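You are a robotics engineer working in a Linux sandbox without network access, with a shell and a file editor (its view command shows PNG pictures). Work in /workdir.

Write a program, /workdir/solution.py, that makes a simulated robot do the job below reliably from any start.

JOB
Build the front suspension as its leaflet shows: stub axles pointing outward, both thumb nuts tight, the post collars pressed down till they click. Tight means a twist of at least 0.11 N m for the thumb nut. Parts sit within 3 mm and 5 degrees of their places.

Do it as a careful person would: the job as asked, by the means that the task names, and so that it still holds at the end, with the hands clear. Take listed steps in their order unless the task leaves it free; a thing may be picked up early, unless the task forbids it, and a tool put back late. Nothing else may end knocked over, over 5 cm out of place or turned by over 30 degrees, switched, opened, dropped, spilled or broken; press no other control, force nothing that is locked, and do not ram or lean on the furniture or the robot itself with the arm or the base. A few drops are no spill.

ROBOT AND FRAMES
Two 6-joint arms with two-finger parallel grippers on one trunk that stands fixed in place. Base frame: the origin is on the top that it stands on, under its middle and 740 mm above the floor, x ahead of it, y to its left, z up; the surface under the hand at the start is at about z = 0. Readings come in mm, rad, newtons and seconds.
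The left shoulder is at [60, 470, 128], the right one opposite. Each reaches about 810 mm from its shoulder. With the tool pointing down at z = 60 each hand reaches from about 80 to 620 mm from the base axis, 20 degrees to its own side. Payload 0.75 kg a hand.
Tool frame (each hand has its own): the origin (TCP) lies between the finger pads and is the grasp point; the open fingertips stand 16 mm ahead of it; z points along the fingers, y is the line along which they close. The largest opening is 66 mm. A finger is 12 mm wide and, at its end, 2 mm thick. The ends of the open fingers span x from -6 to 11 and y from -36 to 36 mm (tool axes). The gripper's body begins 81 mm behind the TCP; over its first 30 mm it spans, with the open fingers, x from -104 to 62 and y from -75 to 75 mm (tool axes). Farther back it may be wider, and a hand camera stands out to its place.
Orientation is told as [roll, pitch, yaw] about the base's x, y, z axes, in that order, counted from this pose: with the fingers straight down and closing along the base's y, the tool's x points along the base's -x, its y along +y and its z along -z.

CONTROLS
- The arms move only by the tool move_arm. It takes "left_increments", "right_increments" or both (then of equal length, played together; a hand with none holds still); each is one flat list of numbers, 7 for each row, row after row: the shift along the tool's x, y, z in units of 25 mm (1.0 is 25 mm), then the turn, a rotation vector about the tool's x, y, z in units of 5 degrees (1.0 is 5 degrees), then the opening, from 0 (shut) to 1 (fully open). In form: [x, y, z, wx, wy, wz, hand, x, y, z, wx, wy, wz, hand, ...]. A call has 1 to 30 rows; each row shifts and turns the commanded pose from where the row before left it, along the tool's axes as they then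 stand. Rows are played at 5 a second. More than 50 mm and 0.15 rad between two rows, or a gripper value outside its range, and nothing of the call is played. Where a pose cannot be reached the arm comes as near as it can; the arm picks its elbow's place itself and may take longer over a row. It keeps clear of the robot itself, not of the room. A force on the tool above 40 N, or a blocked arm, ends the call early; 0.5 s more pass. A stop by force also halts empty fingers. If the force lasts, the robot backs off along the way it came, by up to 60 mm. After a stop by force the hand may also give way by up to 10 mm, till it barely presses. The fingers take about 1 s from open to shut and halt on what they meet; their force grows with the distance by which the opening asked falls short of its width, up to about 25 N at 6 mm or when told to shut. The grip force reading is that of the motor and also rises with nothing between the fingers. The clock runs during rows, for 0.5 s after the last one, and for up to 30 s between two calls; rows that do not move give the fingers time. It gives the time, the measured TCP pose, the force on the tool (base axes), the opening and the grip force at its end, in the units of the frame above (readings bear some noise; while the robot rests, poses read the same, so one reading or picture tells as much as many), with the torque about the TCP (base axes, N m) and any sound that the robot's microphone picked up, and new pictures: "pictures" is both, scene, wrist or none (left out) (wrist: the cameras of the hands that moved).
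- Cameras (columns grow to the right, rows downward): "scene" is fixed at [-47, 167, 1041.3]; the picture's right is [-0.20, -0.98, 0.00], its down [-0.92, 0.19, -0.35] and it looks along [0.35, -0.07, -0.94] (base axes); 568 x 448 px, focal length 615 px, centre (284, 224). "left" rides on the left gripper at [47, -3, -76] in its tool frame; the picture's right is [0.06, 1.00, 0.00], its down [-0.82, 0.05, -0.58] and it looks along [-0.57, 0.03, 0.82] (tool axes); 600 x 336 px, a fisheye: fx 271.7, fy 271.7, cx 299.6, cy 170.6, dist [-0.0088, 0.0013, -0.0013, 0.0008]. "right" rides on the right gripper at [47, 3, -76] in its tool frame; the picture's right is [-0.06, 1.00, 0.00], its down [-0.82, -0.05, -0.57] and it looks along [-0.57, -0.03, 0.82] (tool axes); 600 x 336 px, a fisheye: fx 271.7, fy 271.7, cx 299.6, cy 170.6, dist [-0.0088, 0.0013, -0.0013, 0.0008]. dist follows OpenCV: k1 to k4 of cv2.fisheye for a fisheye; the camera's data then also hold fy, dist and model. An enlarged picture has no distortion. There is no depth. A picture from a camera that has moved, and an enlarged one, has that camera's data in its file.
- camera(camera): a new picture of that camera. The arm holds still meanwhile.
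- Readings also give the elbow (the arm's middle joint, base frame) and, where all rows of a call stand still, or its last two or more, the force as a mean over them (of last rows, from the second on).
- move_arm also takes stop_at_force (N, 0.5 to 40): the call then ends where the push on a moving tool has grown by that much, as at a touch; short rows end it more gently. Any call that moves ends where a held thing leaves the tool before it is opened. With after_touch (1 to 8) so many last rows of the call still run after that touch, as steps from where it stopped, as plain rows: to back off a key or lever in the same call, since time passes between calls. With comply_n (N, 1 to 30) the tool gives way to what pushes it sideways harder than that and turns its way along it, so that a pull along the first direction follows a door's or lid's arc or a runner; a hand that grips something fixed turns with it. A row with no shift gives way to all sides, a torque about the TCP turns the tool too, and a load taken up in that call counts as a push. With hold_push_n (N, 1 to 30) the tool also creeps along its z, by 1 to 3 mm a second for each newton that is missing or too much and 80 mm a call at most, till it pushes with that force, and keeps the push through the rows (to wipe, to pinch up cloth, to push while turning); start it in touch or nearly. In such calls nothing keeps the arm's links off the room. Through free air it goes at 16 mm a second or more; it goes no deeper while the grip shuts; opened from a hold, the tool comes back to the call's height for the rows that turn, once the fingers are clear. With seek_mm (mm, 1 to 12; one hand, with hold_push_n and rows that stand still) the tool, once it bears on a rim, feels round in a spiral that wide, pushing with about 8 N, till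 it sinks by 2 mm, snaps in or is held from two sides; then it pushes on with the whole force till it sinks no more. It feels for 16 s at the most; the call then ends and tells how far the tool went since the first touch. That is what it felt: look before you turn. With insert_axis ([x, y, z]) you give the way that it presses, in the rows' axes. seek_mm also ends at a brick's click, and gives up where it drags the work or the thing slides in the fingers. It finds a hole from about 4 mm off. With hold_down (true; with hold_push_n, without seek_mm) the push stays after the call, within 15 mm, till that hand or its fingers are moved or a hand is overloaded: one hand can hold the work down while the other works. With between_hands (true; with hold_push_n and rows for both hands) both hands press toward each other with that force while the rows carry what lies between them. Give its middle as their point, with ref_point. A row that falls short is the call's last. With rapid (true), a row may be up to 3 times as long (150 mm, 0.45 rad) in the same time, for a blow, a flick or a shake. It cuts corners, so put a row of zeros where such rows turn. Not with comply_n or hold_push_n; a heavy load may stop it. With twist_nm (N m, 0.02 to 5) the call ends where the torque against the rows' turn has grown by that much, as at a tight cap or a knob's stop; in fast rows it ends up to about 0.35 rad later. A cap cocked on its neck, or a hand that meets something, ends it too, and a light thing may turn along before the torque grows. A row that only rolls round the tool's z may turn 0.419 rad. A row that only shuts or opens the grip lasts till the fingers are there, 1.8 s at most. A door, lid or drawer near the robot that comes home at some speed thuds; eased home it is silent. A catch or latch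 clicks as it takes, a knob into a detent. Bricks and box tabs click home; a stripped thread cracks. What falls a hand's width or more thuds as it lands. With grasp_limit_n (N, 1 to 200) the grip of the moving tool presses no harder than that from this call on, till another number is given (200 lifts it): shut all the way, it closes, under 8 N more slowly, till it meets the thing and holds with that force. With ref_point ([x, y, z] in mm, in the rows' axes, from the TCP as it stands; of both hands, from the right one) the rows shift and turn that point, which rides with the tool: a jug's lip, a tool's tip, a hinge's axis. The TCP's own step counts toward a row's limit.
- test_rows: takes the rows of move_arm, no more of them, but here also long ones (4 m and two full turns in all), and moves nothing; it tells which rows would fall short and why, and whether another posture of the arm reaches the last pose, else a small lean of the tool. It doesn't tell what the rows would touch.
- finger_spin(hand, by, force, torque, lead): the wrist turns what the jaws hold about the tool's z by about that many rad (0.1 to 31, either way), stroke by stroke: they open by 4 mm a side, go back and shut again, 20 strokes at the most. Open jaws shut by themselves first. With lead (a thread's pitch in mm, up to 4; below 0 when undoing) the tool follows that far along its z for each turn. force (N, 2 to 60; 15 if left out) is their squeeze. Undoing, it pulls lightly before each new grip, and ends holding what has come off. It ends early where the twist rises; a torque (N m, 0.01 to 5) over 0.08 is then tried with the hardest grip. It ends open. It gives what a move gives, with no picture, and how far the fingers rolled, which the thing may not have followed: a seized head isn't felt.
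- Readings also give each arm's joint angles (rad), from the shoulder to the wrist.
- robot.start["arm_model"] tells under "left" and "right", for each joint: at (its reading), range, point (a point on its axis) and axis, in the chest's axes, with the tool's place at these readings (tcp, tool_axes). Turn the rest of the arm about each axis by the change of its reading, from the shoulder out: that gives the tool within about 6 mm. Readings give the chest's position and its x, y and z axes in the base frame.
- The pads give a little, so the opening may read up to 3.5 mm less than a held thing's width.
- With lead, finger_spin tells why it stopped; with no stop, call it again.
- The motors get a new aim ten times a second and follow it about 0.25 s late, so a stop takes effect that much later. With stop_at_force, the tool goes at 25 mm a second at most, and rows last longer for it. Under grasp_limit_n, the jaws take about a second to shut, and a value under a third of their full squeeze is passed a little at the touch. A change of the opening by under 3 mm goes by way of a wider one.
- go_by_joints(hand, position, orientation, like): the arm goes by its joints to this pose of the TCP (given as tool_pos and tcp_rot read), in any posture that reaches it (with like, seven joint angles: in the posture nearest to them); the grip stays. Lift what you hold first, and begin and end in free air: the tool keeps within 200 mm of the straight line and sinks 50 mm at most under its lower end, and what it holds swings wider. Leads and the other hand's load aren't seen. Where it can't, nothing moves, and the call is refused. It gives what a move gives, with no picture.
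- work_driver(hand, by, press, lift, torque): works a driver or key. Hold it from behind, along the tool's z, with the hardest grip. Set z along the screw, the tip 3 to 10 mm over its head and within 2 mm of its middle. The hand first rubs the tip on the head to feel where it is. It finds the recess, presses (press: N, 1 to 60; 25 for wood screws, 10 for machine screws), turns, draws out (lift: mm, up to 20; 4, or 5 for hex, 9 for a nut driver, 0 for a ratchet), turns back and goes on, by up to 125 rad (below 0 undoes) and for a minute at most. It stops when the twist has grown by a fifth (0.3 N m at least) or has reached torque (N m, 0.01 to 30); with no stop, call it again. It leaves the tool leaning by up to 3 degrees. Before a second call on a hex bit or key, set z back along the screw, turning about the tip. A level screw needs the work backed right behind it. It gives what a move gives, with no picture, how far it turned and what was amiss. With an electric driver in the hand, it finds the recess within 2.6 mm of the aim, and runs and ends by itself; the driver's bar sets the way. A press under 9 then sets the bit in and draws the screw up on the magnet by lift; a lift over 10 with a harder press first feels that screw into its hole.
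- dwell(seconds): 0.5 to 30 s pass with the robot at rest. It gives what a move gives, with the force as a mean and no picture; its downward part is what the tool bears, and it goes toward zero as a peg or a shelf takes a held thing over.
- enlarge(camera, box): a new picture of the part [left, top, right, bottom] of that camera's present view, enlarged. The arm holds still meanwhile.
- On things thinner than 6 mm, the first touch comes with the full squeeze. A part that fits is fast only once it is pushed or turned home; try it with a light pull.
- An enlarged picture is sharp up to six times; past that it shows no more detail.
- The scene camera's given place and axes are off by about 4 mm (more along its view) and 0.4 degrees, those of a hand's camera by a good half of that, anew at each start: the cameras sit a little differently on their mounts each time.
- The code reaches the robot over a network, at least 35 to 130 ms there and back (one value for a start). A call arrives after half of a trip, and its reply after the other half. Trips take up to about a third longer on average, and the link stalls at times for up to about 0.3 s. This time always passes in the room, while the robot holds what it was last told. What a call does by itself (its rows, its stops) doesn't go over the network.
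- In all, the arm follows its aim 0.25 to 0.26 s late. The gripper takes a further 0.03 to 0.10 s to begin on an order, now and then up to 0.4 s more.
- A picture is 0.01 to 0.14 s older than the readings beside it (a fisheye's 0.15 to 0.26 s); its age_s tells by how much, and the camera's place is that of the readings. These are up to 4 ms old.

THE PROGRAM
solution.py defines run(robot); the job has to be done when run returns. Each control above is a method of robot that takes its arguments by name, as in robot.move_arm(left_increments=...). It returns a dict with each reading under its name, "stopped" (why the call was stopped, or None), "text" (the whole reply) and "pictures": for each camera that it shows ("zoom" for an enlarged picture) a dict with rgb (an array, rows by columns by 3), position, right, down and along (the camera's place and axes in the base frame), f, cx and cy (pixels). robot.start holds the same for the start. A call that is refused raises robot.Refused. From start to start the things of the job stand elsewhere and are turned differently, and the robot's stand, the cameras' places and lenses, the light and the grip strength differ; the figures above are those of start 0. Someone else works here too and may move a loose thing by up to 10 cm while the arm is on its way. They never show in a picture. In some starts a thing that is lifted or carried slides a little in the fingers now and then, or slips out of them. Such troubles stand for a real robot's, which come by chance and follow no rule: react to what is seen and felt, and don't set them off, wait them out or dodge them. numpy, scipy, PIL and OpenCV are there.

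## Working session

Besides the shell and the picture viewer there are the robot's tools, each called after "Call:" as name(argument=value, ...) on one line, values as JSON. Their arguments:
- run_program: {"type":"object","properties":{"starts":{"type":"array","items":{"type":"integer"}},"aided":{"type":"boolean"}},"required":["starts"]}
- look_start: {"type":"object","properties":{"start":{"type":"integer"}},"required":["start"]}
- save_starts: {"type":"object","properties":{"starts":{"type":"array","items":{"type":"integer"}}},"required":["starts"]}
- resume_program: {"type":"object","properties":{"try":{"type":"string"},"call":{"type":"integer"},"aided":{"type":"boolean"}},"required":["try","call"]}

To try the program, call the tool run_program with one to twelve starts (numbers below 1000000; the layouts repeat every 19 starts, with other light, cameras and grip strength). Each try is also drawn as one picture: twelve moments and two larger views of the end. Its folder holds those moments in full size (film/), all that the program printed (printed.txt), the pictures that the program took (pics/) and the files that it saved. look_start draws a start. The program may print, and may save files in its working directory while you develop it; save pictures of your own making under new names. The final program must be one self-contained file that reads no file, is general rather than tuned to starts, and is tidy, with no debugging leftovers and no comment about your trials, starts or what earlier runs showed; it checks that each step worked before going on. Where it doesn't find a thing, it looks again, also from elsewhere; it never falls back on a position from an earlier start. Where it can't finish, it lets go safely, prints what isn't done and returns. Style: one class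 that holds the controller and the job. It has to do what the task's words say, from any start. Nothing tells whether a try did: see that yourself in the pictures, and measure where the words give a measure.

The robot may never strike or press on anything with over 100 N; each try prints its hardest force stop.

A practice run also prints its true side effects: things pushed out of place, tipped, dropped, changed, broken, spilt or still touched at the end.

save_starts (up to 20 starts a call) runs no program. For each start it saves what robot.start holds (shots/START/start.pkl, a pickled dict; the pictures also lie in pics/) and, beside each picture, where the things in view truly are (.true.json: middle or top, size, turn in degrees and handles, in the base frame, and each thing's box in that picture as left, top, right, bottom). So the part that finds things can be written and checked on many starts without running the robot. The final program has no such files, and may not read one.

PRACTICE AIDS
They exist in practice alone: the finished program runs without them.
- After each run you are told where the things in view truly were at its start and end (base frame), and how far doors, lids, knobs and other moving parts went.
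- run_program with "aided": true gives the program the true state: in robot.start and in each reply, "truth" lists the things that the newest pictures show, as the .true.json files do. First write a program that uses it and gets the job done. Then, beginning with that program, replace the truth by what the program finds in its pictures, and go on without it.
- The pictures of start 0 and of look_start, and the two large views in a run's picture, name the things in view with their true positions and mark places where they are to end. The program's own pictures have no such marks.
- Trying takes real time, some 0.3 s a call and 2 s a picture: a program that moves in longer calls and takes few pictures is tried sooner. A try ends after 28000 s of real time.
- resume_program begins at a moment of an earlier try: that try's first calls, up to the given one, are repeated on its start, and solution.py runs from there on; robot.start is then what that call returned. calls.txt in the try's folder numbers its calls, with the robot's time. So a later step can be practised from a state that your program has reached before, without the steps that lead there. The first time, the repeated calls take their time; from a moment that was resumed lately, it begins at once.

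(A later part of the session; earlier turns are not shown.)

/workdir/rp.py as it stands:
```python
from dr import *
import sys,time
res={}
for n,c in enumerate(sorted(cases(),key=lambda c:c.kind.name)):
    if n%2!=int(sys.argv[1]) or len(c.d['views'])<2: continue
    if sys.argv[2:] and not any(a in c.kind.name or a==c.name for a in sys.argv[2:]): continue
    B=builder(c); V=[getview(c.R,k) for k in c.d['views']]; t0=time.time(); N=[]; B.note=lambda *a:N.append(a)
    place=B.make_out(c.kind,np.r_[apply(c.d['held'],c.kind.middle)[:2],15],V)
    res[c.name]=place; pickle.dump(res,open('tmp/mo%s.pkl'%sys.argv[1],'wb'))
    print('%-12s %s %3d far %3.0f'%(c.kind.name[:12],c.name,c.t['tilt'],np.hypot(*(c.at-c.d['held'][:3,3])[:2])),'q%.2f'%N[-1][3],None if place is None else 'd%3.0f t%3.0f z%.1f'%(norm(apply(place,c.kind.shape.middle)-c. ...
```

```bash
cd /workdir; cat /tmp/bash_jobs.1000/4f5d6f59cebb/rc /tmp/bash_jobs.1000/4f5d6f59cebb/stderr; pgrep -af rp.py; sort tmp/l0.txt tmp/l1.txt
```

```text
0
bumper plate 81/4  21 far  42 q0.81 d  4 t 22 z14.6 13s
bumper plate 82/3 175 far  31 q0.76 d  2 t  6 z3.4 13s
bumper plate 83/1   0 far  95 q0.72 d  1 t  2 z-0.9 12s
cross brace  78/4  24 far  40 q0.69 d  4 t 22 z2.9 11s
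cross brace  79/2  90 far  59 q0.77 d  8 t 90 z7.5 23s
cross brace  81/0 180 far  49 q0.73 d  4 t  2 z22.5 12s
foam bumper  81/3 180 far  87 q0.71 d  5 t  0 z-1.3 14s
foam bumper  82/2  90 far  58 q0.58 d  3 t 91 z23.5 14s
foam bumper  83/0  90 far  17 q0.63 d  1 t 90 z41.1 15s
kingpin spri 76/1  90 far 176 q0.35 None 16s
kingpin spri 76/2  90 far   5 q0.41 d 10 t 75 z2.7 17s
kingpin spri 77/2  90 far 102 q0.38 d  5 t 92 z4.7 18s
kingpin spri 77/3  90 far  37 q0.40 d  4 t 88 z3.9 19s
kingpin spri 78/0  90 far 150 q0.35 None 13s
kingpin spri 78/1 180 far  22 q0.43 d  6 t 23 z1.2 18s
kingpin spri 86/3  90 far  19 q0.39 d  4 t 87 z5.4 17s
kingpin spri 87/4   0 far  32 q0.46 d  7 t 14 z1.7 14s
left steerin 77/0 119 far  15 q0.58 d  5 t117 z50.4 40s
left steerin 84/4   0 far  23 q0.54 d  1 t  1 z0.1 119s
left steerin 85/4 155 far  68 q0.61 d  4 t158 z17.3 40s
left steerin 87/2 155 far  43 q0.61 d  7 t158 z17.2 38s
lower wishbo 84/2  90 far  92 q0.62 d  1 t 91 z23.5 41s
lower wishbo 84/3   9 far  32 q0.64 d  1 t  8 z9.1 41s
lower wishbo 85/2   7 far  32 q0.62 d  3 t  7 z8.7 36s
lower wishbo 85/3  90 far 155 q0.61 d  3 t 90 z23.7 38s
lower wishbo 86/0  11 far 225 q0.45 None 121s
lower wishbo 86/1  12 far  41 q0.65 d  4 t 12 z28.0 45s
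lower wishbo 87/0   0 far  77 q0.71 d  7 t  1 z-0.1 37s
lower wishbo 87/1   0 far  80 q0.71 d  6 t  0 z0.4 40s
post collar  82/4   0 far 109 q0.57 d109 t  8 z-0.3 6s
post collar  83/2   0 far  95 q0.68 d 97 t  3 z23.2 5s
post collar  83/3  90 far 256 q0.68 d304 t  1 z23.2 5s
right steeri 76/0  90 far  27 q0.44 d  9 t 89 z7.4 126s
right steeri 77/1   0 far  11 q0.49 d  3 t  6 z-0.9 123s
right steeri 86/2   0 far  11 q0.55 d  4 t  1 z-1.1 125s
right steeri 87/3   0 far  20 q0.38 None 122s
riser block  84/0  90 far  32 q0.68 d  1 t 89 z7.5 16s
riser block  84/1   0 far   1 q0.75 d  1 t  0 z5.3 18s
riser block  85/0  90 far  62 q0.64 d  3 t 91 z7.5 17s
riser block  85/1  12 far  99 q0.82 d 68 t 92 z7.9 17s
thumb nut    79/3  90 far  70 q0.53 d  6 t 87 z8.3 20s
thumb nut    79/4   0 far   8 q0.63 d  8 t  3 z-0.9 8s
thumb nut    80/3  88 far  99 q0.53 d  7 t 90 z8.0 20s
thumb nut    80/4 180 far  24 q0.35 None 21s
thumb nut    81/1 180 far  20 q0.51 d  4 t179 z34.6 20s
thumb nut    81/2  56 far  25 q0.48 d  4 t 56 z28.2 21s
thumb nut    82/0   0 far  85 q0.54 d  2 t  8 z0.3 20s
thumb nut    82/1   0 far  88 q0.67 d  2 t  3 z7.9 8s
upper wishbo 76/3   0 far  20 q0.74 d  7 t  1 z-1.0 22s
upper wishbo 77/4 171 far 140 q0.61 d  5 t  9 z1.7 47s
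upper wishbo 78/2  11 far  65 q0.62 d  4 t 12 z4.7 26s
upper wishbo 78/3  23 far  28 q0.71 d  3 t 23 z25.3 26s
upper wishbo 79/0  99 far  72 q0.64 d  6 t 82 z40.1 25s
upper wishbo 79/1 170 far  45 q0.69 d  7 t 10 z0.6 24s
upper wishbo 80/0   0 far  25 q0.70 d  5 t  1 z-0.4 25s
upper wishbo 80/1  29 far  39 q0.64 d  6 t 28 z44.6 24s
```

```bash
cd /workdir; ls; wc -l src/*; cat mk.sh; cat src/a_geom.py
```

```text
an11.py
an11b.py
an7.py
an7b.py
an7c.py
an9.py
col1.py
col2.py
det.py
det2.py
det3.py
det4.py
dev
dr.py
dr0.py
ed.py
findch.py
fit_c7.py
fitf.py
fitp.py
fitp2.py
fr1.py
fr2.py
gr.py
grid.py
leaf.py
leaf2.py
lib.py
loc.py
loc2.py
mk.sh
models.py
mos.py
mv.py
nm.py
old
pics
plan1.py
plan2.py
rect.py
rp.py
runs
shots
sm.py
solution.py
spr.py
spr2.py
src
st1.py
start0
sv.py
sv2.py
sv3.py
sv4.py
t1.py
tmp
   261 src/a_geom.py
   188 src/b_shapes.py
   259 src/c_view.py
   158 src/d_arm.py
   368 src/e_ctl.py
    87 src/f_find.py
    92 src/g_hold.py
   124 src/g_rescue.py
   369 src/h_job.py
  1906 total
#!/bin/bash
cd /workdir; cat src/*.py dev/hooks.py $(for n in "$@"; do echo dev/$n.py; done) > solution.py; python -m py_compile solution.py && rm -rf __pycache__
"""Builds the front suspension of the leaflet with two soft arms, guided by the hand cameras."""
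import re
from contextlib import suppress
from itertools import product
from types import SimpleNamespace as Record

import cv2
import numpy as np
from scipy.spatial.transform import Rotation

X, Y, Z = np.eye(3)
DOWN = np.diag([-1.0, 1.0, -1.0])
FLIP = np.diag([-1.0, 1.0, -1.0, 1.0])
norm = np.linalg.norm
rad = np.radians


# ---------------------------------------------------------------- poses (mm and rad, 4 x 4 matrices)

def turn(vector):
    return cv2.Rodrigues(np.asarray(vector, float))[0]


def turn_of(matrix):
    axis = np.array([matrix[2, 1] - matrix[1, 2], matrix[0, 2] - matrix[2, 0], matrix[1, 0] - matrix[0, 1]]) / 2
    sine, cosine = np.sqrt(axis @ axis), (matrix[0, 0] + matrix[1, 1] + matrix[2, 2] - 1) / 2
    if cosine < -0.9:
        return Rotation.from_matrix(matrix[:3, :3]).as_rotvec()
    return axis * np.arctan2(sine, cosine) / sine if sine > 1e-9 else axis


def pose(position=(0, 0, 0), rotation=None, yaw=0.0):
    out = np.eye(4)
    out[:3, :3] = turn(Z * yaw) if rotation is None else rotation
    out[:3, 3] = position
    return out


def inv(a):
    return pose(-a[:3, :3].T @ a[:3, 3], a[:3, :3].T)


def apply(a, points):
    return np.asarray(points, float) @ a[:3, :3].T + a[:3, 3]


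def twist(six):
    return pose(six[:3], turn(six[3:]))


def twist_of(a):
    return np.concatenate([a[:3, 3], turn_of(a)])


def shifted(a, by):
    return pose(a[:3, 3] + by, a[:3, :3])


def turned(a, by, about):
    """The pose turned by a rotation vector about a point, both in the outer frame."""
    rotation = turn(by)
    return pose(about - rotation @ about, rotation) @ a


def adjoint(a):
    """Carries a twist from the frame of the pose into the outer frame."""
    x, y, z = a[:3, 3]
    out = np.zeros((6, 6))
    out[:3, :3] = out[3:, 3:] = a[:3, :3]
    out[:3, 3:] = np.array([[0, -z, y], [z, 0, -x], [-y, x, 0]]) @ a[:3, :3]
    return out


def yaw_of(a):
    return np.arctan2(a[1, 0], a[0, 0])


def tilt_of(a):
    return np.arccos(np.clip(a[2, 2], -1, 1))


def upright(a, height=0.0):
    return pose((a[0, 3], a[1, 3], height), yaw=yaw_of(a))


def wrap(angle):
    return (angle + np.pi) % (2 * np.pi) - np.pi


def unit(v):
    return v / np.maximum(norm(v, axis=-1, keepdims=True), 1e-12)


def spread(*sigmas):
    """Information matrix of a pose from its six standard deviations (mm, then degrees)."""
    return np.diag(1 / np.r_[sigmas[:3], rad(sigmas[3:])] ** 2)


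# ---------------------------------------------------------------- outlines, solids and shapes

def circle(radius, x=0.0, y=0.0, count=24):
    a = np.arange(count) * 2 * np.pi / count
    return np.c_[x + radius * np.cos(a), y + radius * np.sin(a)]


def rounded(corners, radii, steps=4):
    """The counter-clockwise polygon with its corners rounded."""
    corners = np.asarray(corners, float)
    out = []
    for k, radius in enumerate(np.broadcast_to(radii, len(corners))):
        a, b = unit(corners[k] - corners[k - 1]), unit(corners[(k + 1) % len(corners)] - corners[k])
        if radius == 0:
            out.append(corners[k])
            continue
        bend = np.arccos(a @ b)
        middle = corners[k] + unit(b - a) * radius / np.cos(bend / 2)
        angles = np.arctan2(-a[0], a[1]) + np.linspace(0, bend, steps + 1)
        out += list(middle + radius * np.c_[np.cos(angles), np.sin(angles)])
    return np.array(out)


def box(x0, x1, y0, y1, radius=0.0):
    return rounded([(x0, y0), (x1, y0), (x1, y1), (x0, y1)], radius)


def strip(a, b, width):
    a, b = np.array(a, float), np.array(b, float)
    side = unit(b - a)[::-1] * [1, -1] * width / 2
    return np.array([a + side, b + side, b - side, a - side])


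def inset(outline, by):
    after = unit(np.roll(outline, -1, 0) - outline)[:, ::-1] * [-1, 1]
    before = np.roll(after, 1, 0)
    return outline + by * (after + before) / (1 + (after * before).sum(1))[:, None]


def loft(levels, holes=(), frame=None, gap=1.5, weight=1.0, blocks=True):
    """A convex solid through outlines at rising heights, with sample points on its edges."""
    rings = np.array([np.c_[outline, np.full(len(outline), z)] for outline, z in levels])
    along = np.roll(rings, -1, 1) - rings
    faces = unit(np.cross(along[:-1] + along[1:], rings[1:] - rings[:-1]))
    count = rings.shape[1]
    bands = np.concatenate([np.tile(-Z, (1, count, 1)), faces, np.tile(Z, (1, count, 1))])
    lines = [(rings, along, bands[:-1], bands[1:], gap * 0.6),
             (rings[:-1], rings[1:] - rings[:-1], np.roll(faces, 1, 1), faces, gap)]
    for x, y, radius, z in holes:
        ring = np.c_[circle(radius * 1.006, x, y), np.full(24, z)]
        run = np.roll(ring, -1, 0) - ring
        lines.append((ring, run, np.tile(Z, (24, 1)), unit(np.cross(Z, run)), 0.0))
    samples = []
    for *parts, step in lines:
        start, run, first, second = (p.reshape(-1, 3) for p in parts)
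        length = norm(run, axis=1)
        pieces = np.maximum(1, np.round(length / (step or 9))).astype(int)
        k = np.repeat(np.arange(len(start)), pieces)
        part = (np.concatenate([np.arange(n) for n in pieces]) + 0.5) / pieces[k]
        share = np.minimum(1, length[k] / pieces[k] / (step or 0.6))
        samples.append((start[k] + run[k] * part[:, None], unit(run[k]), first[k], second[k], share * weight))
    point, tangent, first, second, share = (np.concatenate(a) for a in zip(*samples))
    frame = np.eye(4) if frame is None else frame
    rotation = frame[:3, :3].T
    normals = np.r_[faces.reshape(-1, 3), [-Z, Z]] @ rotation
    anchors = apply(frame, np.r_[rings[:-1].reshape(-1, 3), rings[0, :1], rings[-1, :1]])
    corners = apply(frame, rings.reshape(-1, 3))
    return Record(point=apply(frame, point), tangent=tangent @ rotation, first=first @ rotation,
                  second=second @ rotation, weight=share, normals=normals, offsets=(normals * anchors).sum(1),
                  corners=corners, low=corners.min(0), high=corners.max(0), blocks=blocks,
                  holes={(x, y, 0.0) for x, y, *_ in holes})


def prism(outline, z0, z1, bevel=0.0, holes=(), **more):
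    """An upright prism with bevelled rims; holes are (x, y, radius), with a chamfer at the top."""
    inner = inset(outline, bevel)
    levels = [(inner, z0), (outline, z0 + bevel), (outline, z1 - bevel), (inner, z1)] if bevel \
        else [(outline, z0), (outline, z1)]
    return loft(levels, [(x, y, radius + out, z1 - 0.4 + out) for x, y, radius in holes for out in (0, 0.4)], **more)


def pin(x, y, radius, z0, z1, taper, rise, **more):
    return loft([(circle(radius, x, y), z0), (circle(radius, x, y), z1 - rise), (circle(radius - taper, x, y), z1)],
                **more)


def depth(solid, points):
    """Signed distance from the solid's nearest face plane: below zero inside."""
    return (points @ solid.normals.T - solid.offsets).max(1)


def shadowed(solid, points, eye, margin):
    """Which of the points the eye cannot see for this solid."""
    ray = eye - points
    ray[np.abs(ray) < 1e-9] = 1e-9
    a, b = (solid.low - margin - points) / ray, (solid.high + margin - points) / ray
    near = np.flatnonzero(np.maximum(np.minimum(a, b).max(1), 0) < np.maximum(a, b).min(1))
    out = np.zeros(len(points), bool)
    if len(near):
        rate = ray[near] @ solid.normals.T
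        rate[np.abs(rate) < 1e-9] = 1e-9
        reach = (solid.offsets + margin - points[near] @ solid.normals.T) / rate
        out[near] = np.where(rate < 0, reach, 0).max(1).clip(0) < np.where(rate > 0, reach, 1).min(1)
    return out


def union(solids, margin=0.25):
    """A rigid shape of solids, with those edge samples that lie on its surface."""
    owner = np.concatenate([np.full(len(s.point), k) for k, s in enumerate(solids)])
    points = np.concatenate([s.point for s in solids])
    keep = np.concatenate([s.weight for s in solids]) > 0
    blocking = [(k, s) for k, s in enumerate(solids) if s.blocks]
    for k, solid in blocking:
        keep &= (owner == k) | (depth(solid, points) > 0.08)
    shape = Record(blocking=blocking, owner=owner[keep], margin=margin,
                   corners=np.concatenate([s.corners for s in solids]),
                   holes=np.array([hole for s in solids for hole in s.holes]))
    for name in ("point", "tangent", "first", "second", "weight"):
        setattr(shape, name, np.concatenate([getattr(s, name) for s in solids])[keep])
    shape.crease = (shape.first * shape.second).sum(1) < np.cos(rad(28))
    shape.middle = (shape.corners.min(0) + shape.corners.max(0)) / 2
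    shape.radius = norm(shape.corners - shape.middle, axis=1).max()
    rim = shape.crease & (shape.second[:, 2] > 0.99) | (shape.first[:, 2] > 0.99) & shape.crease
    shape.top = shape.point[rim] + np.cross(Z, shape.tangent[rim]) * np.where(shape.first[rim, 2:] > 0.99, -1.2, 1.2)
    shape.cloud = points[np.unique(np.round(points / 3), axis=0, return_index=True)[1]]
    return shape


def hidden_by(shape, place, points, margin=0.0):
    """Which of the points a shape at this place hides from an eye at the origin."""
    back = inv(place)
    local = apply(back, points)
    return np.any([shadowed(solid, local, back[:3, 3], shape.margin + margin) for _, solid in shape.blocking], axis=0)


def distance(shape, place, points):
    local = apply(inv(place), points)
    return np.min([depth(solid, local) for _, solid in shape.blocking], axis=0)


def lowest(shapes):
    return min(apply(place, shape.corners)[:, 2].min() for shape, place in shapes)


def with_columns(points):
    """The points, and columns down to the table from the highest of them: what a hand has to come down past."""
    points = points[np.argsort(-points[:, 2])]
    tops = points[np.unique(np.round(points[:, :2] / 3), axis=0, return_index=True)[1]]
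    below = np.concatenate([tops - Z * drop for drop in range(7, 95, 7)])
    return np.r_[points, below[below[:, 2] > 0]]


def edges_of(shape, eye):
    """The indices of the edge samples that an eye sees, and which of them lie on a contour."""
    ray = eye - shape.point
    first, second = (ray * shape.first).sum(1) > 0, (ray * shape.second).sum(1) > 0
    seen = np.flatnonzero((first ^ second) | (first & shape.crease))
    if len(shape.blocking) > 1:
        points, owner = shape.point[seen], shape.owner[seen]
        seen = seen[~np.any([shadowed(s, points, eye, 0.02) & (owner != k) for k, s in shape.blocking], axis=0)]
    return seen, (first ^ second)[seen]
```

```bash
cd /workdir; cat src/b_shapes.py
```

```text
# ---------------------------------------------------------------- the hand, the chassis and the parts

OPEN = 66.0
SLACK = 11.0
TIPS = np.array([2.5, 0.0, 16.0])


def finger_shape(side):
    def level(z, x0, x1, y0, y1):
        return box(x0, x1, *sorted((side * y0, side * y1))), z
    return union([loft([level(-44, -22, 26, 5, 25), level(16, -3.5, 8.5, 0, 1.5)], gap=3),
                  loft([level(-81, -22, 26, 5, 25), level(-44, -22, 36, 5, 25)], gap=6)], margin=0.7)


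FINGERS = {side: finger_shape(side) for side in (1, -1)}
PALM = union([prism(box(-32, 34, -77, 77), -115, -79, gap=25), prism(box(30, 64, -14, 14), -100, -62, gap=25),
              prism(box(-155, 40, -48, 48), -215, -93, gap=25)])


def fingers_at(tool, width):
    return [(shape, tool @ pose(Y * side * width / 2)) for side, shape in FINGERS.items()]


def chassis_shape():
    solids = [prism(box(-69.6, 50, -61.7, 61.7, 3.6), 0, 4.9),
              prism(box(-66, 36, -32, 32), 4.9, 20.5, weight=0),
              prism(rounded([(-38, -39.8), (40, -39.8), (40, 39.8), (-38, 39.8)], [0, 3.7, 3.7, 0]), 20.5, 23),
              prism(rounded([(-79.4, -44.2), (-55.9, -55.7), (-35.7, -39.8), (-35.7, 39.8), (-55.9, 55.7),
                             (-79.4, 44.2)], [4.6, 4.6, 0, 0, 4.6, 4.6]), 20.5, 23)]
    for side in (1, -1):
        solids += [pin(-16, 24 * side, 2.47, 22, 79.2, 0.7, 1.0), pin(16, 24 * side, 2.45, 22, 93.1, 0.7, 1.0),
                   pin(-62, 30 * side, 3.29, 22, 77.9, 0.55, 0.8)]
        for x in (-62.5, 43.6):
            solids += [prism(circle(3.0, x, 55.1 * side), 5.0, 5.1, blocks=False, weight=0.4),
                       prism(circle(1.1, x, 55.1 * side, 12), 6.2, 6.3, blocks=False, weight=0.6)]
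    return union(solids)


CHASSIS = chassis_shape()
TRUNK = union([prism(circle(52, count=12), -10, 25), prism(circle(42, count=12), 0, 140),
               prism(circle(22, count=12), 0, 900)])
FOOT_RADIUS = 95
FOOT = union([prism(circle(FOOT_RADIUS + 8, count=12), -5, 22), prism(circle(60, count=12), 0, 150)])


def leaflet_shape(margin):
    """A board that leans back from its lower edge, with the space behind it and a margin round that."""
    stand = [(box(x + 2 - margin, 175, -207 - 2 * margin, 207 + 2 * margin), z) for x, z in ((0, 0), (150, 260))]
    board = prism(box(0, 300, -208, 208), -1, 0, frame=pose(rotation=turn(-Y * rad(60))), gap=3)
    return union([board, loft(stand, gap=50, weight=0)], margin=6)


LEAFLET, LEAFLET_ZONE = leaflet_shape(0), leaflet_shape(15)


def bar_shape(length, width, radius, span, bore):
    return union([prism(box(-length / 2, length / 2, -width / 2, width / 2, radius), 0, 8, 0.4,
                        [(x, 0, bore) for x in (-span / 2, span / 2)])])


def wishbone_shape(height, kingpin):
    solids = [prism(box(-23, 23, -7, 7, 2), 0, height, 0.4, [(-16, 0, 2.85), (16, 0, 2.85)]),
              prism(box(-8, 8, 51, 65, 3.7), 0, 8, 0.4, [] if kingpin else [(0, 58, 2.5)])]
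    solids += [prism(strip((18.85 * side, 3), (3.3 * side, 54), 7.3), 0, 7.9) for side in (1, -1)]
    return union(solids + [pin(0, 58, 2, 7, 45, 0.6, 1)] * kingpin)


def steering_shape(side):
    axle = pose((0, 0, 6.9), turn(-side * np.pi / 2 * X))
    return union([prism(box(-7, 7, -7, 7, 1.9), 0, 14, 0.4, gap=1), prism(circle(3.6), 13, 16.8, 0.4, [(0, 0, 2.3)], gap=1),
                  prism(circle(4.9), 6, 9, frame=axle, gap=1), prism(circle(2.5), 7, 26, 0.3, frame=axle, gap=1),
                  prism(rounded(strip((3, 0.77 * side), (30, -6 * side), 8), [0, 1.5, 1.5, 0]), 0, 5, 0.4, gap=1),
                  loft([(circle(2.55 * np.cos(a), 26, -5 * side, 12), 9.6 + 2.55 * np.sin(a))
                        for a in rad(np.arange(-75, 76, 25))], weight=0.4)])


def ring_shape(radius, bore, z0, z1, bevel=0.0):
    return union([prism(circle(radius, count=36), z0, z1, bevel, [(0, 0, bore)], gap=1)])


def coil_shape():
    return union([prism(circle(5.8, count=36), 0.7, 11.4, holes=[(0, 0, 4.4)], gap=1, weight=0.6)]
                 + [prism(circle(5.9, count=36), z, z + 1.3, gap=1, blocks=False) for z in (0.65, 3.75, 6.95, 10.05)])


def nut_shape():
    return union([prism(circle(8, count=36), 3, 11, holes=[(0, 0, 2.85)], gap=1),
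                  prism(circle(5.5), -3.3, 0, holes=[(0, 0, 2.85)], frame=FLIP, gap=1)])


def foam_shape():
    outline = rounded([(-24.1, 33.8), (-24.1, -33.8), (-4.4, -62), (18.2, -64.3), (18.2, 64.3), (-4.4, 62)],
                      [21.6, 21.6, 17.5, 7.4, 7.4, 17.5])
    return union([prism(outline, 0, 21.8, 0.5, [(0, -30, 3.7), (0, 30, 3.7)], gap=2.5)])


def grasp(across, width, tips, x=0.0, y=0.0, slack=SLACK):
    """Fingers that close by the slack in this direction (degrees) on this width, their tips so high over a spot."""
    return Record(across=across, width=width, spot=np.array([x, y, tips]), slack=slack)


def kind(name, shape, likeness, grasps, tint=(0, 0), shade=(-9, 9), clarity=0.5, lever=None, reversible=True,
         profile=None):
    """A kind of part that looks the same after a turn by likeness (degrees; 0 if it is round).

    It is fitted with the first of its grasps and turned on its pin by the lever. Tint and shade are its colour
    against the table; clarity is the least share of its edges that a picture shows. A reversible part is the same
    upside down; the profile is its shape as it looks from the side.
    """
    middle, radius = cv2.minEnclosingCircle(shape.corners[:, :2].astype(np.float32))
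    return Record(name=name, shape=shape, likeness=likeness, grasps=grasps, tint=np.array(tint), shade=shade,
                  clarity=clarity, lever=lever, reversible=reversible, profile=profile or shape,
                  middle=np.r_[middle, 0], radius=radius, height=shape.corners[:, 2].max())


BAR_GRASPS = [grasp(90, 14, 0.8), grasp(0, 46, 0.8)]
RISER = kind("riser block", bar_shape(46, 14, 1.8, 32, 2.9), 180, BAR_GRASPS, (0.2, -0.7))
LOWER = kind("lower wishbone", wishbone_shape(35, True), 360, [grasp(90, 14, 21), grasp(0, 46, 21)], shade=(-9, -0.1),
             clarity=0.45, reversible=False)
STEERING = {side: kind(f"{name} steering block", steering_shape(side), 360, [grasp(0, 14, 6.5)], (0.75, -0.33),
                       clarity=0.38, lever=grasp(90 - 14 * side, 8, 1, 24, -4.5 * side), reversible=False)
            for side, name in ((1, "left"), (-1, "right"))}
SPRING = kind("kingpin spring", ring_shape(5.85, 4.4, 0.7, 11.4), 0, [grasp(90, 12, 4)], clarity=0.33,
              profile=coil_shape())
UPPER = kind("upper wishbone", wishbone_shape(8, False), 360, BAR_GRASPS, shade=(-0.25, 9), clarity=0.45)
BRACE = kind("cross brace", bar_shape(66, 16, 5.3, 48, 2.9), 180, [grasp(90, 16, 0.8)], (-0.55, 0.6))
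NUT = kind("thumb nut", nut_shape(), 0, [grasp(90, 15, 2.5, -TIPS[0])], (1.1, -0.05), clarity=0.3,
           reversible=False)
FOAM = kind("foam bumper", foam_shape(), 360, [grasp(0, 42, 12, -3, slack=6)], clarity=0.45)
PLATE = kind("bumper plate", bar_shape(84, 20, 7, 60, 3.75), 180, [grasp(90, 20, 0.8)], (0.12, -1.3))
COLLAR = kind("post collar", ring_shape(7.5, 3.75, 0, 10, 0.5), 0, [grasp(90, 14, 2)], (-0.08, -0.85))
KINDS = [RISER, LOWER, *STEERING.values(), SPRING, UPPER, BRACE, NUT, FOAM, PLATE, COLLAR]


def step_of(kind, position, yaw, entry, base=None):
    """A part's seat, on the chassis or on an earlier step's part, and how high above it the pins end."""
    return Record(kind=kind, seat=pose(position, yaw=rad(yaw)), entry=entry, base=base, part=None)


def leaflet_steps():
    sides = (1, -1)
    steps = [step_of(RISER, (0, 24 * side, 23), 0, 70) for side in sides]
    lowers = {side: step_of(LOWER, (0, 24 * side, 31), 90 - 90 * side, 62) for side in sides}
    steps += lowers.values()
    steps += [step_of(STEERING[side], (0, 58, 8), 90 - 90 * side, 37, lowers[side]) for side in sides]
    steps += [step_of(SPRING, (0, 58, 22), 0, 23, lowers[side]) for side in sides]
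    steps += [step_of(UPPER, (0, 0, 35), 0, 27, lowers[side]) for side in sides]
    steps += [step_of(BRACE, (16, 0, 74), 90, 19)] + [step_of(NUT, (16, 24 * side, 82), 0, 11) for side in sides]
    steps += [step_of(FOAM, (-62, 0, 23), 0, 55), step_of(PLATE, (-62, 0, 45), 90, 33)]
    return steps + [step_of(COLLAR, (-62, 30 * side, 53), 0, 25) for side in sides]


def turns_of(kind, gap):
    """The turns about the vertical that leave a part as it looks; for a round one, every gap degrees."""
    return [pose(yaw=yaw) for yaw in rad(np.arange(0, 360, kind.likeness or gap))]


def attitudes_of(kind):
    """Turns that tip a part every way in which it looks different, some 22 degrees apart."""
    for tilt in rad(np.arange(0, 91 if kind.reversible else 181, 22.5)):
        count = max(1, round(kind.likeness / 22.5 * np.sin(tilt)))
        yield from (turn(tilt * turn(Z * way) @ X) for way in np.arange(count) * rad(kind.likeness) / count)


def tipped(kind, place):
    """By what angle a part at this place is off standing upright."""
    return min(tilt_of(place), np.pi - tilt_of(place) if kind.reversible else np.pi)


def has_hue(kind, tint):
    coloured = norm(tint[..., :2], axis=-1) > 0.22
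    return coloured & (unit(tint[..., :2]) @ unit(kind.tint) > 0.86) if kind.tint.any() else ~coloured


def looks_like(kind, tint):
    return has_hue(kind, tint) and kind.shade[0] < tint[2] < kind.shade[1]


def overlap(kind, place, part):
    """Whether a part of this kind at this place would take up the same room as that part."""
    return max((distance(a.shape, here, apply(there, b.shape.cloud)) < 1).mean()
               for a, here, b, there in ((kind, place, part.kind, part.place), (part.kind, part.place, kind, place))) > 0.15


def surround(kind, place, margin):
    """Points that enclose a part at this place with a margin."""
    return np.concatenate([apply(place, kind.shape.corners) + margin * way for way in (X, -X, Y, -Y)])
```

```bash
cd /workdir; cat src/h_job.py
```

```text
    # ------------------------------------------------------------ picking up and putting down

    def inspect(self, arm, part):
        """Measures a loose part's place in a close picture."""
        kind = part.kind
        view = self.look(arm, surround(kind, part.place, 8))
        camera = self.camera_of(view)
        guesses = [turned(part.place, Z * rad(yaw), apply(part.place, kind.middle))
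                   for yaw in ((0, -7, 7) if kind.likeness else (0,))]
        fit = hunt(view, camera, kind.shape, guesses, STANDING, 9)
        self.note('inspect', kind.name, fit.quality, tint_of(view, kind.shape, fit.place), twist_of(inv(part.place) @ camera @ fit.place) * [1, 1, 1, 57, 57, 57])
        familiar = looks_like(kind, tint_of(view, kind.shape, fit.place))
        if fit.quality < (0.7 if familiar else 1.0) * kind.clarity:
            raise LookupError(f"the {kind.name} is not where it was")
        part.place = upright(camera @ grounded(camera, fit.place))

    def seize(self, arm, part, hold):
        """Comes straight down on a part and takes it with this hold."""
        tool = part.place @ hold.tool
        arm.opening = (hold.width + hold.slack) / OPEN
        there = not self.guide(arm, shifted(tool, hold.clear), speed=15, rest=2)
        if there:
            self.steer(arm, shifted(tool, hold.clear), TIPS[None], 0.8, 1.5, tries=3)
            there = not self.guide(arm, tool, speed=6, rest=2, free=False) and \
                (self.steer(arm, tool, TIPS[None], 0.8, 0.7, tries=3, free=False)
                 or self.steer(arm, tool, TIPS[None], 2.0, 2.0, tries=4, free=False))
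        if there:
            self.set_opening(arm, 0)
        self.note('grasp', arm.width, twist_of(inv(tool) @ true_tool(arm, arm.q)) * [1, 1, 1, 57, 57, 57], self.reply[arm.side + '_gripper_force'])
        if not there or not -3.5 < arm.width - hold.width < 1.5:
            part.failures.append(tool)
            raise LookupError(f"the fingers have not closed on the {part.kind.name}")
        arm.grip = shifted(inv(hold.tool), (apply(inv(true_tool(arm, arm.q)) @ tool, TIPS) - TIPS) * [1, 0, 1])
        arm.held = part

    def pick(self, part, move):
        """Takes a part from the table as planned; tells whether it is held well."""
        arm, hold = move.arm, move.hold
        part.place = move.tool @ inv(hold.tool)
        self.travel(arm, self.raised(arm, reach(arm, move.tool), part.kind.height + 35)[-1], rest=3,
                    width=min(OPEN, hold.width + 30))
        self.inspect(arm, part)
        before, move.tool = move.tool, part.place @ hold.tool
        if norm((move.tool - before)[:3, 3]) > 4:
            return False
        self.seize(arm, part, hold)
        self.glide(arm, self.raised(arm, arm.q, 25), speed=12, rest=3)
        self.sight_grip(arm)
        if apply(arm.grip @ hold.tool, TIPS)[2] > TIPS[2] + 2.8:
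            self.put_down(arm, upright(move.tool @ arm.grip))
        return arm.held is part

    def sight_grip(self, arm):
        """Measures how the part sits in the fingers, where it may have slid."""
        kind, back = arm.held.kind, inv(true_mount(arm))
        view = self.look(arm, surround(kind, true_tool(arm, arm.q) @ arm.grip, 8))
        to_tool = adjoint(pose(-TIPS) @ arm.grip)
        prior = to_tool.T @ spread(1.5, 0.4, 0.8, 1.0, 2.5, 1.0) @ to_tool
        fits = [refine(view, kind.shape, back @ shifted(arm.grip, (x, 0, z)), prior, view.fingers, (20, 12, 7, 5, 4))
                for x, z in product((0, -4, 4), (0, 3, 6))]
        fit = max(fits, key=lambda fit: fit.quality * (1.25 if fit is fits[0] else 1))
        self.note('grip', kind.name, fit.quality, fit.count, to_tool @ twist_of(inv(back @ arm.grip) @ fit.place) * [1, 1, 1, 57, 57, 57], arm.width, fits[0].quality, max(f.quality for f in fits[1:]))
        arm.grip = inv(back) @ fit.place

    def let_go(self, arm, height, slack=SLACK):
        """Takes the push off the part, opens the fingers a little and lifts them straight off it to this height."""
        arm.held = None
        self.ease(arm)
        self.set_opening(arm, arm.width + slack)
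        self.glide(arm, self.raised(arm, arm.q, height), speed=12, rest=3)

    def put_down(self, arm, place):
        """Sets the held part down on the table at this place."""
        part = arm.held
        self.travel(arm, self.raised(arm, reach(arm, place @ inv(arm.grip), strict=False), 15)[-1], rest=2)
        self.sight_grip(arm)
        for push in (1, 3):
            self.guide(arm, shifted(place, -Z * push) @ inv(arm.grip), speed=5, rest=2, free=False)
            if (true_tool(arm, arm.q) @ arm.grip)[2, 3] < place[2, 3] + 1.5:
                break
        part.place = upright(true_tool(arm, arm.q) @ arm.grip)
        self.note('put', (true_tool(arm, arm.q) @ arm.grip)[:3, 3])
        self.let_go(arm, apply(place, part.kind.shape.corners)[:, 2].max() + 15)

    # ------------------------------------------------------------ fitting

    def in_the_way(self, view, drift, skip=None):
        """The fingers, what they hold and the fitted parts, in the camera's frame."""
        arm, back = view.arm, inv(self.camera_of(view)) @ drift
        return view.fingers + self.load_of(arm, inv(true_mount(arm))) + \
            [(part.kind.shape, back @ part.place) for part in self.parts if part.fitted and part is not skip]

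    def sight_drift(self, arm, step):
        """The shift of the work against this arm's readings, as a picture from here shows it."""
        seat = self.seat_of(step)
        view = self.look(arm, np.r_[apply(self.chassis, CHASSIS.corners), apply(seat, step.kind.shape.corners)])
        camera = self.camera_of(view)
        fit = refine(view, CHASSIS, inv(camera) @ self.chassis, spread(.6, .6, .5, .2, .2, .25),
                     self.in_the_way(view, np.eye(4)), (10, 6, 4, 4))
        drift = camera @ fit.place @ inv(self.chassis)
        self.note('chassis', fit.quality, fit.count, twist_of(inv(self.chassis) @ camera @ fit.place) * [1, 1, 1, 57, 57, 57])
        if step.base:
            base = step.base.part
            fit = refine(view, base.kind.shape, inv(camera) @ drift @ base.place, spread(.3, .3, .3, .4, .4, 1),
                         self.in_the_way(view, drift, base), (10, 6, 4, 4))
            self.note('base', fit.quality, fit.count, twist_of(inv(drift @ base.place) @ camera @ fit.place) * [1, 1, 1, 57, 57, 57])
            base.place = inv(drift) @ camera @ fit.place
        return drift

    def sink(self, arm, place, push):
        """Leads the held part to so far under this place; gives how high its holes then stand over theirs."""
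        self.guide(arm, shifted(place, -Z * push) @ inv(arm.grip), speed=3, rest=2, free=False)
        holes = arm.held.kind.shape.holes
        self.note('sink', push, (apply(true_tool(arm, arm.q) @ arm.grip, holes) - apply(place, holes)).ravel(), self.reply.get(arm.side + '_mean force'))
        return (apply(true_tool(arm, arm.q) @ arm.grip, holes) - apply(place, holes))[:, 2].mean()

    def engage(self, arm, place):
        """Brings the holes over the pins' tips, where the part has this place; tells whether they went on."""
        kind = arm.held.kind
        for offset in [(0, 0), (0, 0), *circle(1.1, count=6), *circle(2.2, count=8)]:
            goal = shifted(place, [*offset, 0])
            self.guide(arm, shifted(goal, Z * 8) @ inv(arm.grip), speed=8, rest=2)
            self.sight_grip(arm)
            self.guide(arm, shifted(goal, Z * 3) @ inv(arm.grip), speed=8, rest=2)
            self.steer(arm, shifted(goal, Z * 2.5) @ inv(arm.grip), apply(arm.grip, kind.shape.holes), 0.4, 1.2, tries=4)
            self.note('engage', offset[0], offset[1], (apply(true_tool(arm, arm.q) @ arm.grip, kind.shape.holes) - apply(goal, kind.shape.holes)).ravel())
            height = self.sink(arm, goal, 5)
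            if -3.5 < height < -1.6:
                height = self.sink(arm, goal, 8)
            if height < -3.5:
                return True
        return False

    def lower(self, arm, place):
        """Lowers the held part along its pins, pushing harder till it is down; a collar has to click."""
        kind = arm.held.kind
        for push in (0 if kind is SPRING else 2, 5, 9, 14):
            height = self.sink(arm, place, push)
            if self.latched if kind is COLLAR else height < 1.5:
                return

    def sight_fitted(self, arm, part, place, drift, heights, yaws=(0,)):
        """Where a part stands on its pins, near this place raised and turned by so much; None if it is not there."""
        kind = part.kind
        view = self.look(arm, np.r_[surround(kind, place, 10), shifted(place, Z * max(heights) / 2)[None, :3, 3]])
        camera, others = self.camera_of(view), self.in_the_way(view, drift, part)
        reach_px = int(2 * view.f / norm(camera[:3, 3] - place[:3, 3]))
        fits = []
        for height, yaw in product(heights, yaws):
            guess = inv(camera) @ place @ pose(Z * height, yaw=rad(yaw))
            fits += [refine(view, kind.shape, start, spread(.5, .5, 2, 1, 1, 3), others, (10, 6, 4, 4), anchor=guess)
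                     for start in (guess, slide(view, kind.shape, guess, others, reach_px)[1])]
        fit = max(fits, key=lambda fit: fit.quality * (1 + 0.2 * (norm((camera @ fit.place - place)[:3, 3]) < 2.5)))
        self.note('check', kind.name, fit.quality, fit.count, twist_of(inv(place) @ camera @ fit.place) * [1, 1, 1, 57, 57, 57], np.array([f.quality for f in fits[:2]]), max(f.quality for f in fits[4:] or fits))
        return camera @ fit.place if fit.quality > 0.55 * kind.clarity else None

    def mount(self, arm, step, hold):
        """Threads the part in the hand on to its pins, lowers it and sees that it has stayed in its seat."""
        part, clutter = arm.held, with_columns(self.clutter())
        kind, seat = part.kind, self.seat_of(step)
        spin = min(turns_of(kind, 10), key=lambda spin: self.strain(arm, hold, seat @ spin @ hold.tool, Z * (step.entry + 6), clutter))
        tool = seat @ spin @ inv(arm.grip)
        hover = reach(arm, shifted(tool, Z * (step.entry + 12) - 10 * unit(tool[:3, 0] * [1, 1, 0])))
        if hover is None:
            hover = reach(arm, shifted(tool, Z * (step.entry + 9)), strict=False)
        self.travel(arm, hover, rest=3)
        drift = self.sight_drift(arm, step)
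        seat = drift @ self.seat_of(step) @ spin
        rest = shifted(seat, Z * THREAD * (kind is NUT))
        self.latched = False
        with suppress(LookupError):  # a part that slips out here may have fallen on to its pins
            if not self.engage(arm, shifted(seat, Z * step.entry)):
                return
            self.lower(arm, rest)
        for _ in range(4):
            self.let_go(arm, seat[2, 3] + step.entry + 8, hold.slack + 1)
            part.place = self.sight_fitted(arm, part, rest, drift, np.arange(0, step.entry, 4))
            if part.place is None:
                raise LookupError(f"the {kind.name} is not on its pins")
            miss = twist_of(inv(rest) @ part.place)
            if (self.latched or kind is not COLLAR) and miss[2] < 3:
                part.place, part.fitted, step.part = self.seat_of(step) @ spin, True, part
                return
            self.seize(arm, part, hold)
            self.lower(arm, rest)
        self.let_go(arm, seat[2, 3] + step.entry + 8, hold.slack + 1)
        raise RuntimeError(f"the {kind.name} does not go down to its seat")

    def square_up(self, step):
        """Sees that a steering block points its stub axle outward; else turns it there by its arm."""
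        part = step.part
        for _ in range(4):
            clutter = with_columns(self.clutter(skip=part))
            move = min(self.picks_of(part, [part.kind.lever], LEANS[:4], clutter),
                       key=lambda move: move.cost + (move.arm is not self.active))
            if move.cost == np.inf:
                break
            arm = move.arm
            self.activate(arm)
            self.travel(arm, self.raised(arm, reach(arm, move.tool), 85)[-1], rest=3, width=40)
            drift = self.sight_drift(arm, step)
            seat = drift @ self.seat_of(step)
            place = self.sight_fitted(arm, part, seat, drift, [0], range(-30, 31, 6))
            if place is None:
                part.failures.append(move.tool)
                continue
            yaw = yaw_of(inv(seat) @ place)
            if abs(yaw) < rad(2.5):
                return
            part.place = seat @ pose(yaw=yaw)
            with suppress(LookupError):
                self.seize(arm, part, move.hold)
                self.steer(arm, seat @ inv(arm.grip), TIPS[None], 0.5, 1.0, tries=3, free=False)
            self.let_go(arm, 85)
            part.place = self.seat_of(step)
        self.left_undone.append(f"the {part.kind.name} may not point outward")

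    # ------------------------------------------------------------ tightening a nut

    def nut_hold(self, arm, seat):
        """The least lean, and the joint angles, with which a hand can begin a stroke on a nut."""
        for lean in np.arange(0, 9, 1.5):
            tool = hand_pose((0, 0, 0), self.heading(arm, seat[:3, 3]), -rad(lean))
            q = reach(arm, shifted(tool, apply(seat, Z * 8) - apply(tool, PINCH)))
            if q is not None:
                return lean + max(0, 0.8 - q[2]), np.r_[q[:5], -arm.sense * STROKE]
        return np.inf, None

    def stroke(self, arm, tool, sweep, pace, torque, press=0.0):
        """Pinches a nut, turns it, lets go and rolls back; tells whether the twist has reached the torque."""
        if not (self.steer(arm, tool, PINCH[None], 1.0, 1.5, tries=2) or self.steer(arm, tool, PINCH[None], 2.0, 2.0)):
            self.note('off', apply(inv(self.dbg) @ true_tool(arm, arm.q), PINCH))
            return False
        self.set_opening(arm, 0)
        if arm.width < 10:
            raise LookupError("the thumb nut is not on its screw")
        tool, axes, points = chain(arm, arm.q)
        easy = np.r_[(arm.q - arm.band.mean(0))[:2], arm.command[2:5]]
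        self.note('pinch', apply(inv(self.dbg) @ true_tool(arm, arm.q), PINCH), arm.width, self.reply[arm.side + '_gripper_force'])
        self.play(arm, [np.r_[easy - press * rates(axes, points, tool[:3, 3])[2, :5], arm.command[5]]] * 2)
        reached = self.roll(arm, sweep - STROKE, pace, twist_nm=torque)
        self.play(arm, [np.r_[easy, arm.q[5]]] * 2)
        self.note('stroke', apply(inv(self.dbg) @ true_tool(arm, arm.q), PINCH), arm.sense * arm.q[5] + STROKE, arm.width, torque, reached)
        self.set_opening(arm, 28)
        self.roll(arm, -STROKE, 0.4)
        return reached

    def screw_down(self, arm, seat):
        """Runs a nut down with long strokes and tightens it with short ones; tells whether they found it tight."""
        tool = true_tool(arm, self.nut_hold(arm, seat)[1])
        self.dbg = seat
        self.guide(arm, shifted(tool, Z * 14), speed=8, rest=2)
        self.guide(arm, tool, speed=5, rest=2, free=False)
        if not any(self.stroke(arm, tool, 2 * STROKE, 0.14, SNUG, PRESS) for _ in range(14)):
            return False
        proofs = 0
        for torque in [FIRM] * 8 + [TIGHT] * 5:
            proofs += self.stroke(arm, tool @ pose(-1.5 * X), 0.5, 0.04, torque)
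            if proofs == 3:
                break
        return proofs > 0

    def tighten(self, step):
        """Screws a nut down till it is tight and a picture shows it in its seat."""
        arm = min(self.arms, key=lambda arm: self.nut_hold(arm, self.seat_of(step))[0] + 0.2 * (arm is not self.active))
        q = self.nut_hold(arm, self.seat_of(step))[1]
        self.activate(arm)
        for _ in range(3 * (q is not None)):
            self.travel(arm, (self.raised(arm, q, step.seat[2, 3] + 24) or [q])[-1], rest=3, width=28)
            drift = self.sight_drift(arm, step)
            seat = drift @ self.seat_of(step)
            self.note('tighten', arm.side, self.nut_hold(arm, seat)[0])
            tight = self.screw_down(arm, seat)
            self.glide(arm, self.raised(arm, arm.q, seat[2, 3] + step.entry + 8), speed=12, rest=3)
            place = self.sight_fitted(arm, step.part, seat, drift, (0, 2, 4, 6))
            if tight and place is not None and place[2, 3] < seat[2, 3] + 1.6:
                return
        self.left_undone.append("a thumb nut may not be tight")

    # ------------------------------------------------------------ the job

    def bring(self, part, move, step):
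        """Takes a part to its stop or to its seat; looks for it again if it gets lost on the way."""
        self.note('plan', part.kind.name, part.place[:3, 3], move.arm.side, move.cost, np.degrees(tilt_of(move.tool @ pose(rotation=DOWN))), None if move.stop is None else move.stop[:2, 3])
        self.activate(move.arm)
        try:
            if self.pick(part, move) and move.stop is None:
                self.mount(move.arm, step, move.hold)
            if move.arm.held:
                self.put_down(move.arm, upright((move.tool if move.stop is None else move.stop) @ move.arm.grip))
            if part.fitted and part.kind is NUT:
                self.tighten(step)
        except LookupError as trouble:
            spot = true_tool(self.active, self.active.q)[:3, 3]
            self.note('LOST', repr(trouble), spot)
            part.place, part.fitted, step.part = None, False, None
            self.let_go(self.active, 110)
            self.survey([part.kind], spot)

    def next_move(self, step):
        """The loose part for this step that is easiest to bring, and its first move."""
        seat = self.seat_of(step)[:3, 3]
        for part in sorted((part for part in self.loose() if part.kind is step.kind),
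                           key=lambda part: norm(part.place[:3, 3] - seat)):
            if move := self.plan(part, step):
                return part, move
        return None, None

    def do(self, step):
        for part in self.parts:
            if part.place is not None and not part.fitted and not part.clear:
                move = self.plan_clearing(part)
                part.clear = move is None
                if move:
                    self.note('clearing')
                    self.bring(part, move, step)
        for _ in range(12):
            part, move = self.next_move(step)
            if move is None:
                for part in self.loose():
                    part.place = None
                self.survey([step.kind])
                part, move = self.next_move(step)
            if move is None:
                raise RuntimeError(f"no {step.kind.name} was found within reach")
            self.bring(part, move, step)
            if step.part:
                return
        raise RuntimeError(f"the {step.kind.name} could not be brought to its seat")

    def prepare(self):
        for arm in self.arms:
            self.anchor(arm)
        self.find_chassis()
        for index, arm in enumerate(self.arms):
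            self.calibrate(arm)
            self.sight_leaflet(arm, index)
        self.survey(KINDS)

    def assemble(self):
        for step in self.steps:
            if step.part is None:
                self.note('step')
                self.do(step)
                if step.kind is SPRING:
                    self.square_up(next(other for other in self.steps if other.kind.lever and other.base is step.base))

    def withdraw(self):
        """Lays down what a hand still holds and takes both arms out of the way."""
        for arm in self.arms:
            self.anchor(arm)
            with suppress(LookupError, self.robot.Refused):
                if arm.held:
                    self.put_down(arm, upright(arm.held.place))
            arm.held = None
            with suppress(self.robot.Refused):
                self.park(arm)

    def build(self):
        try:
            if self.chassis is None: self.prepare(); self.note('prepared')
            self.assemble()
        except (RuntimeError, self.robot.Refused) as trouble:
            self.left_undone.append(str(trouble))
        finally:
            self.withdraw()
        self.left_undone += [f"a {step.kind.name} is not fitted" for step in self.steps if step.part is None]
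        print("Not done: " + "; ".join(self.left_undone) if self.left_undone else "The front suspension is built.")
```

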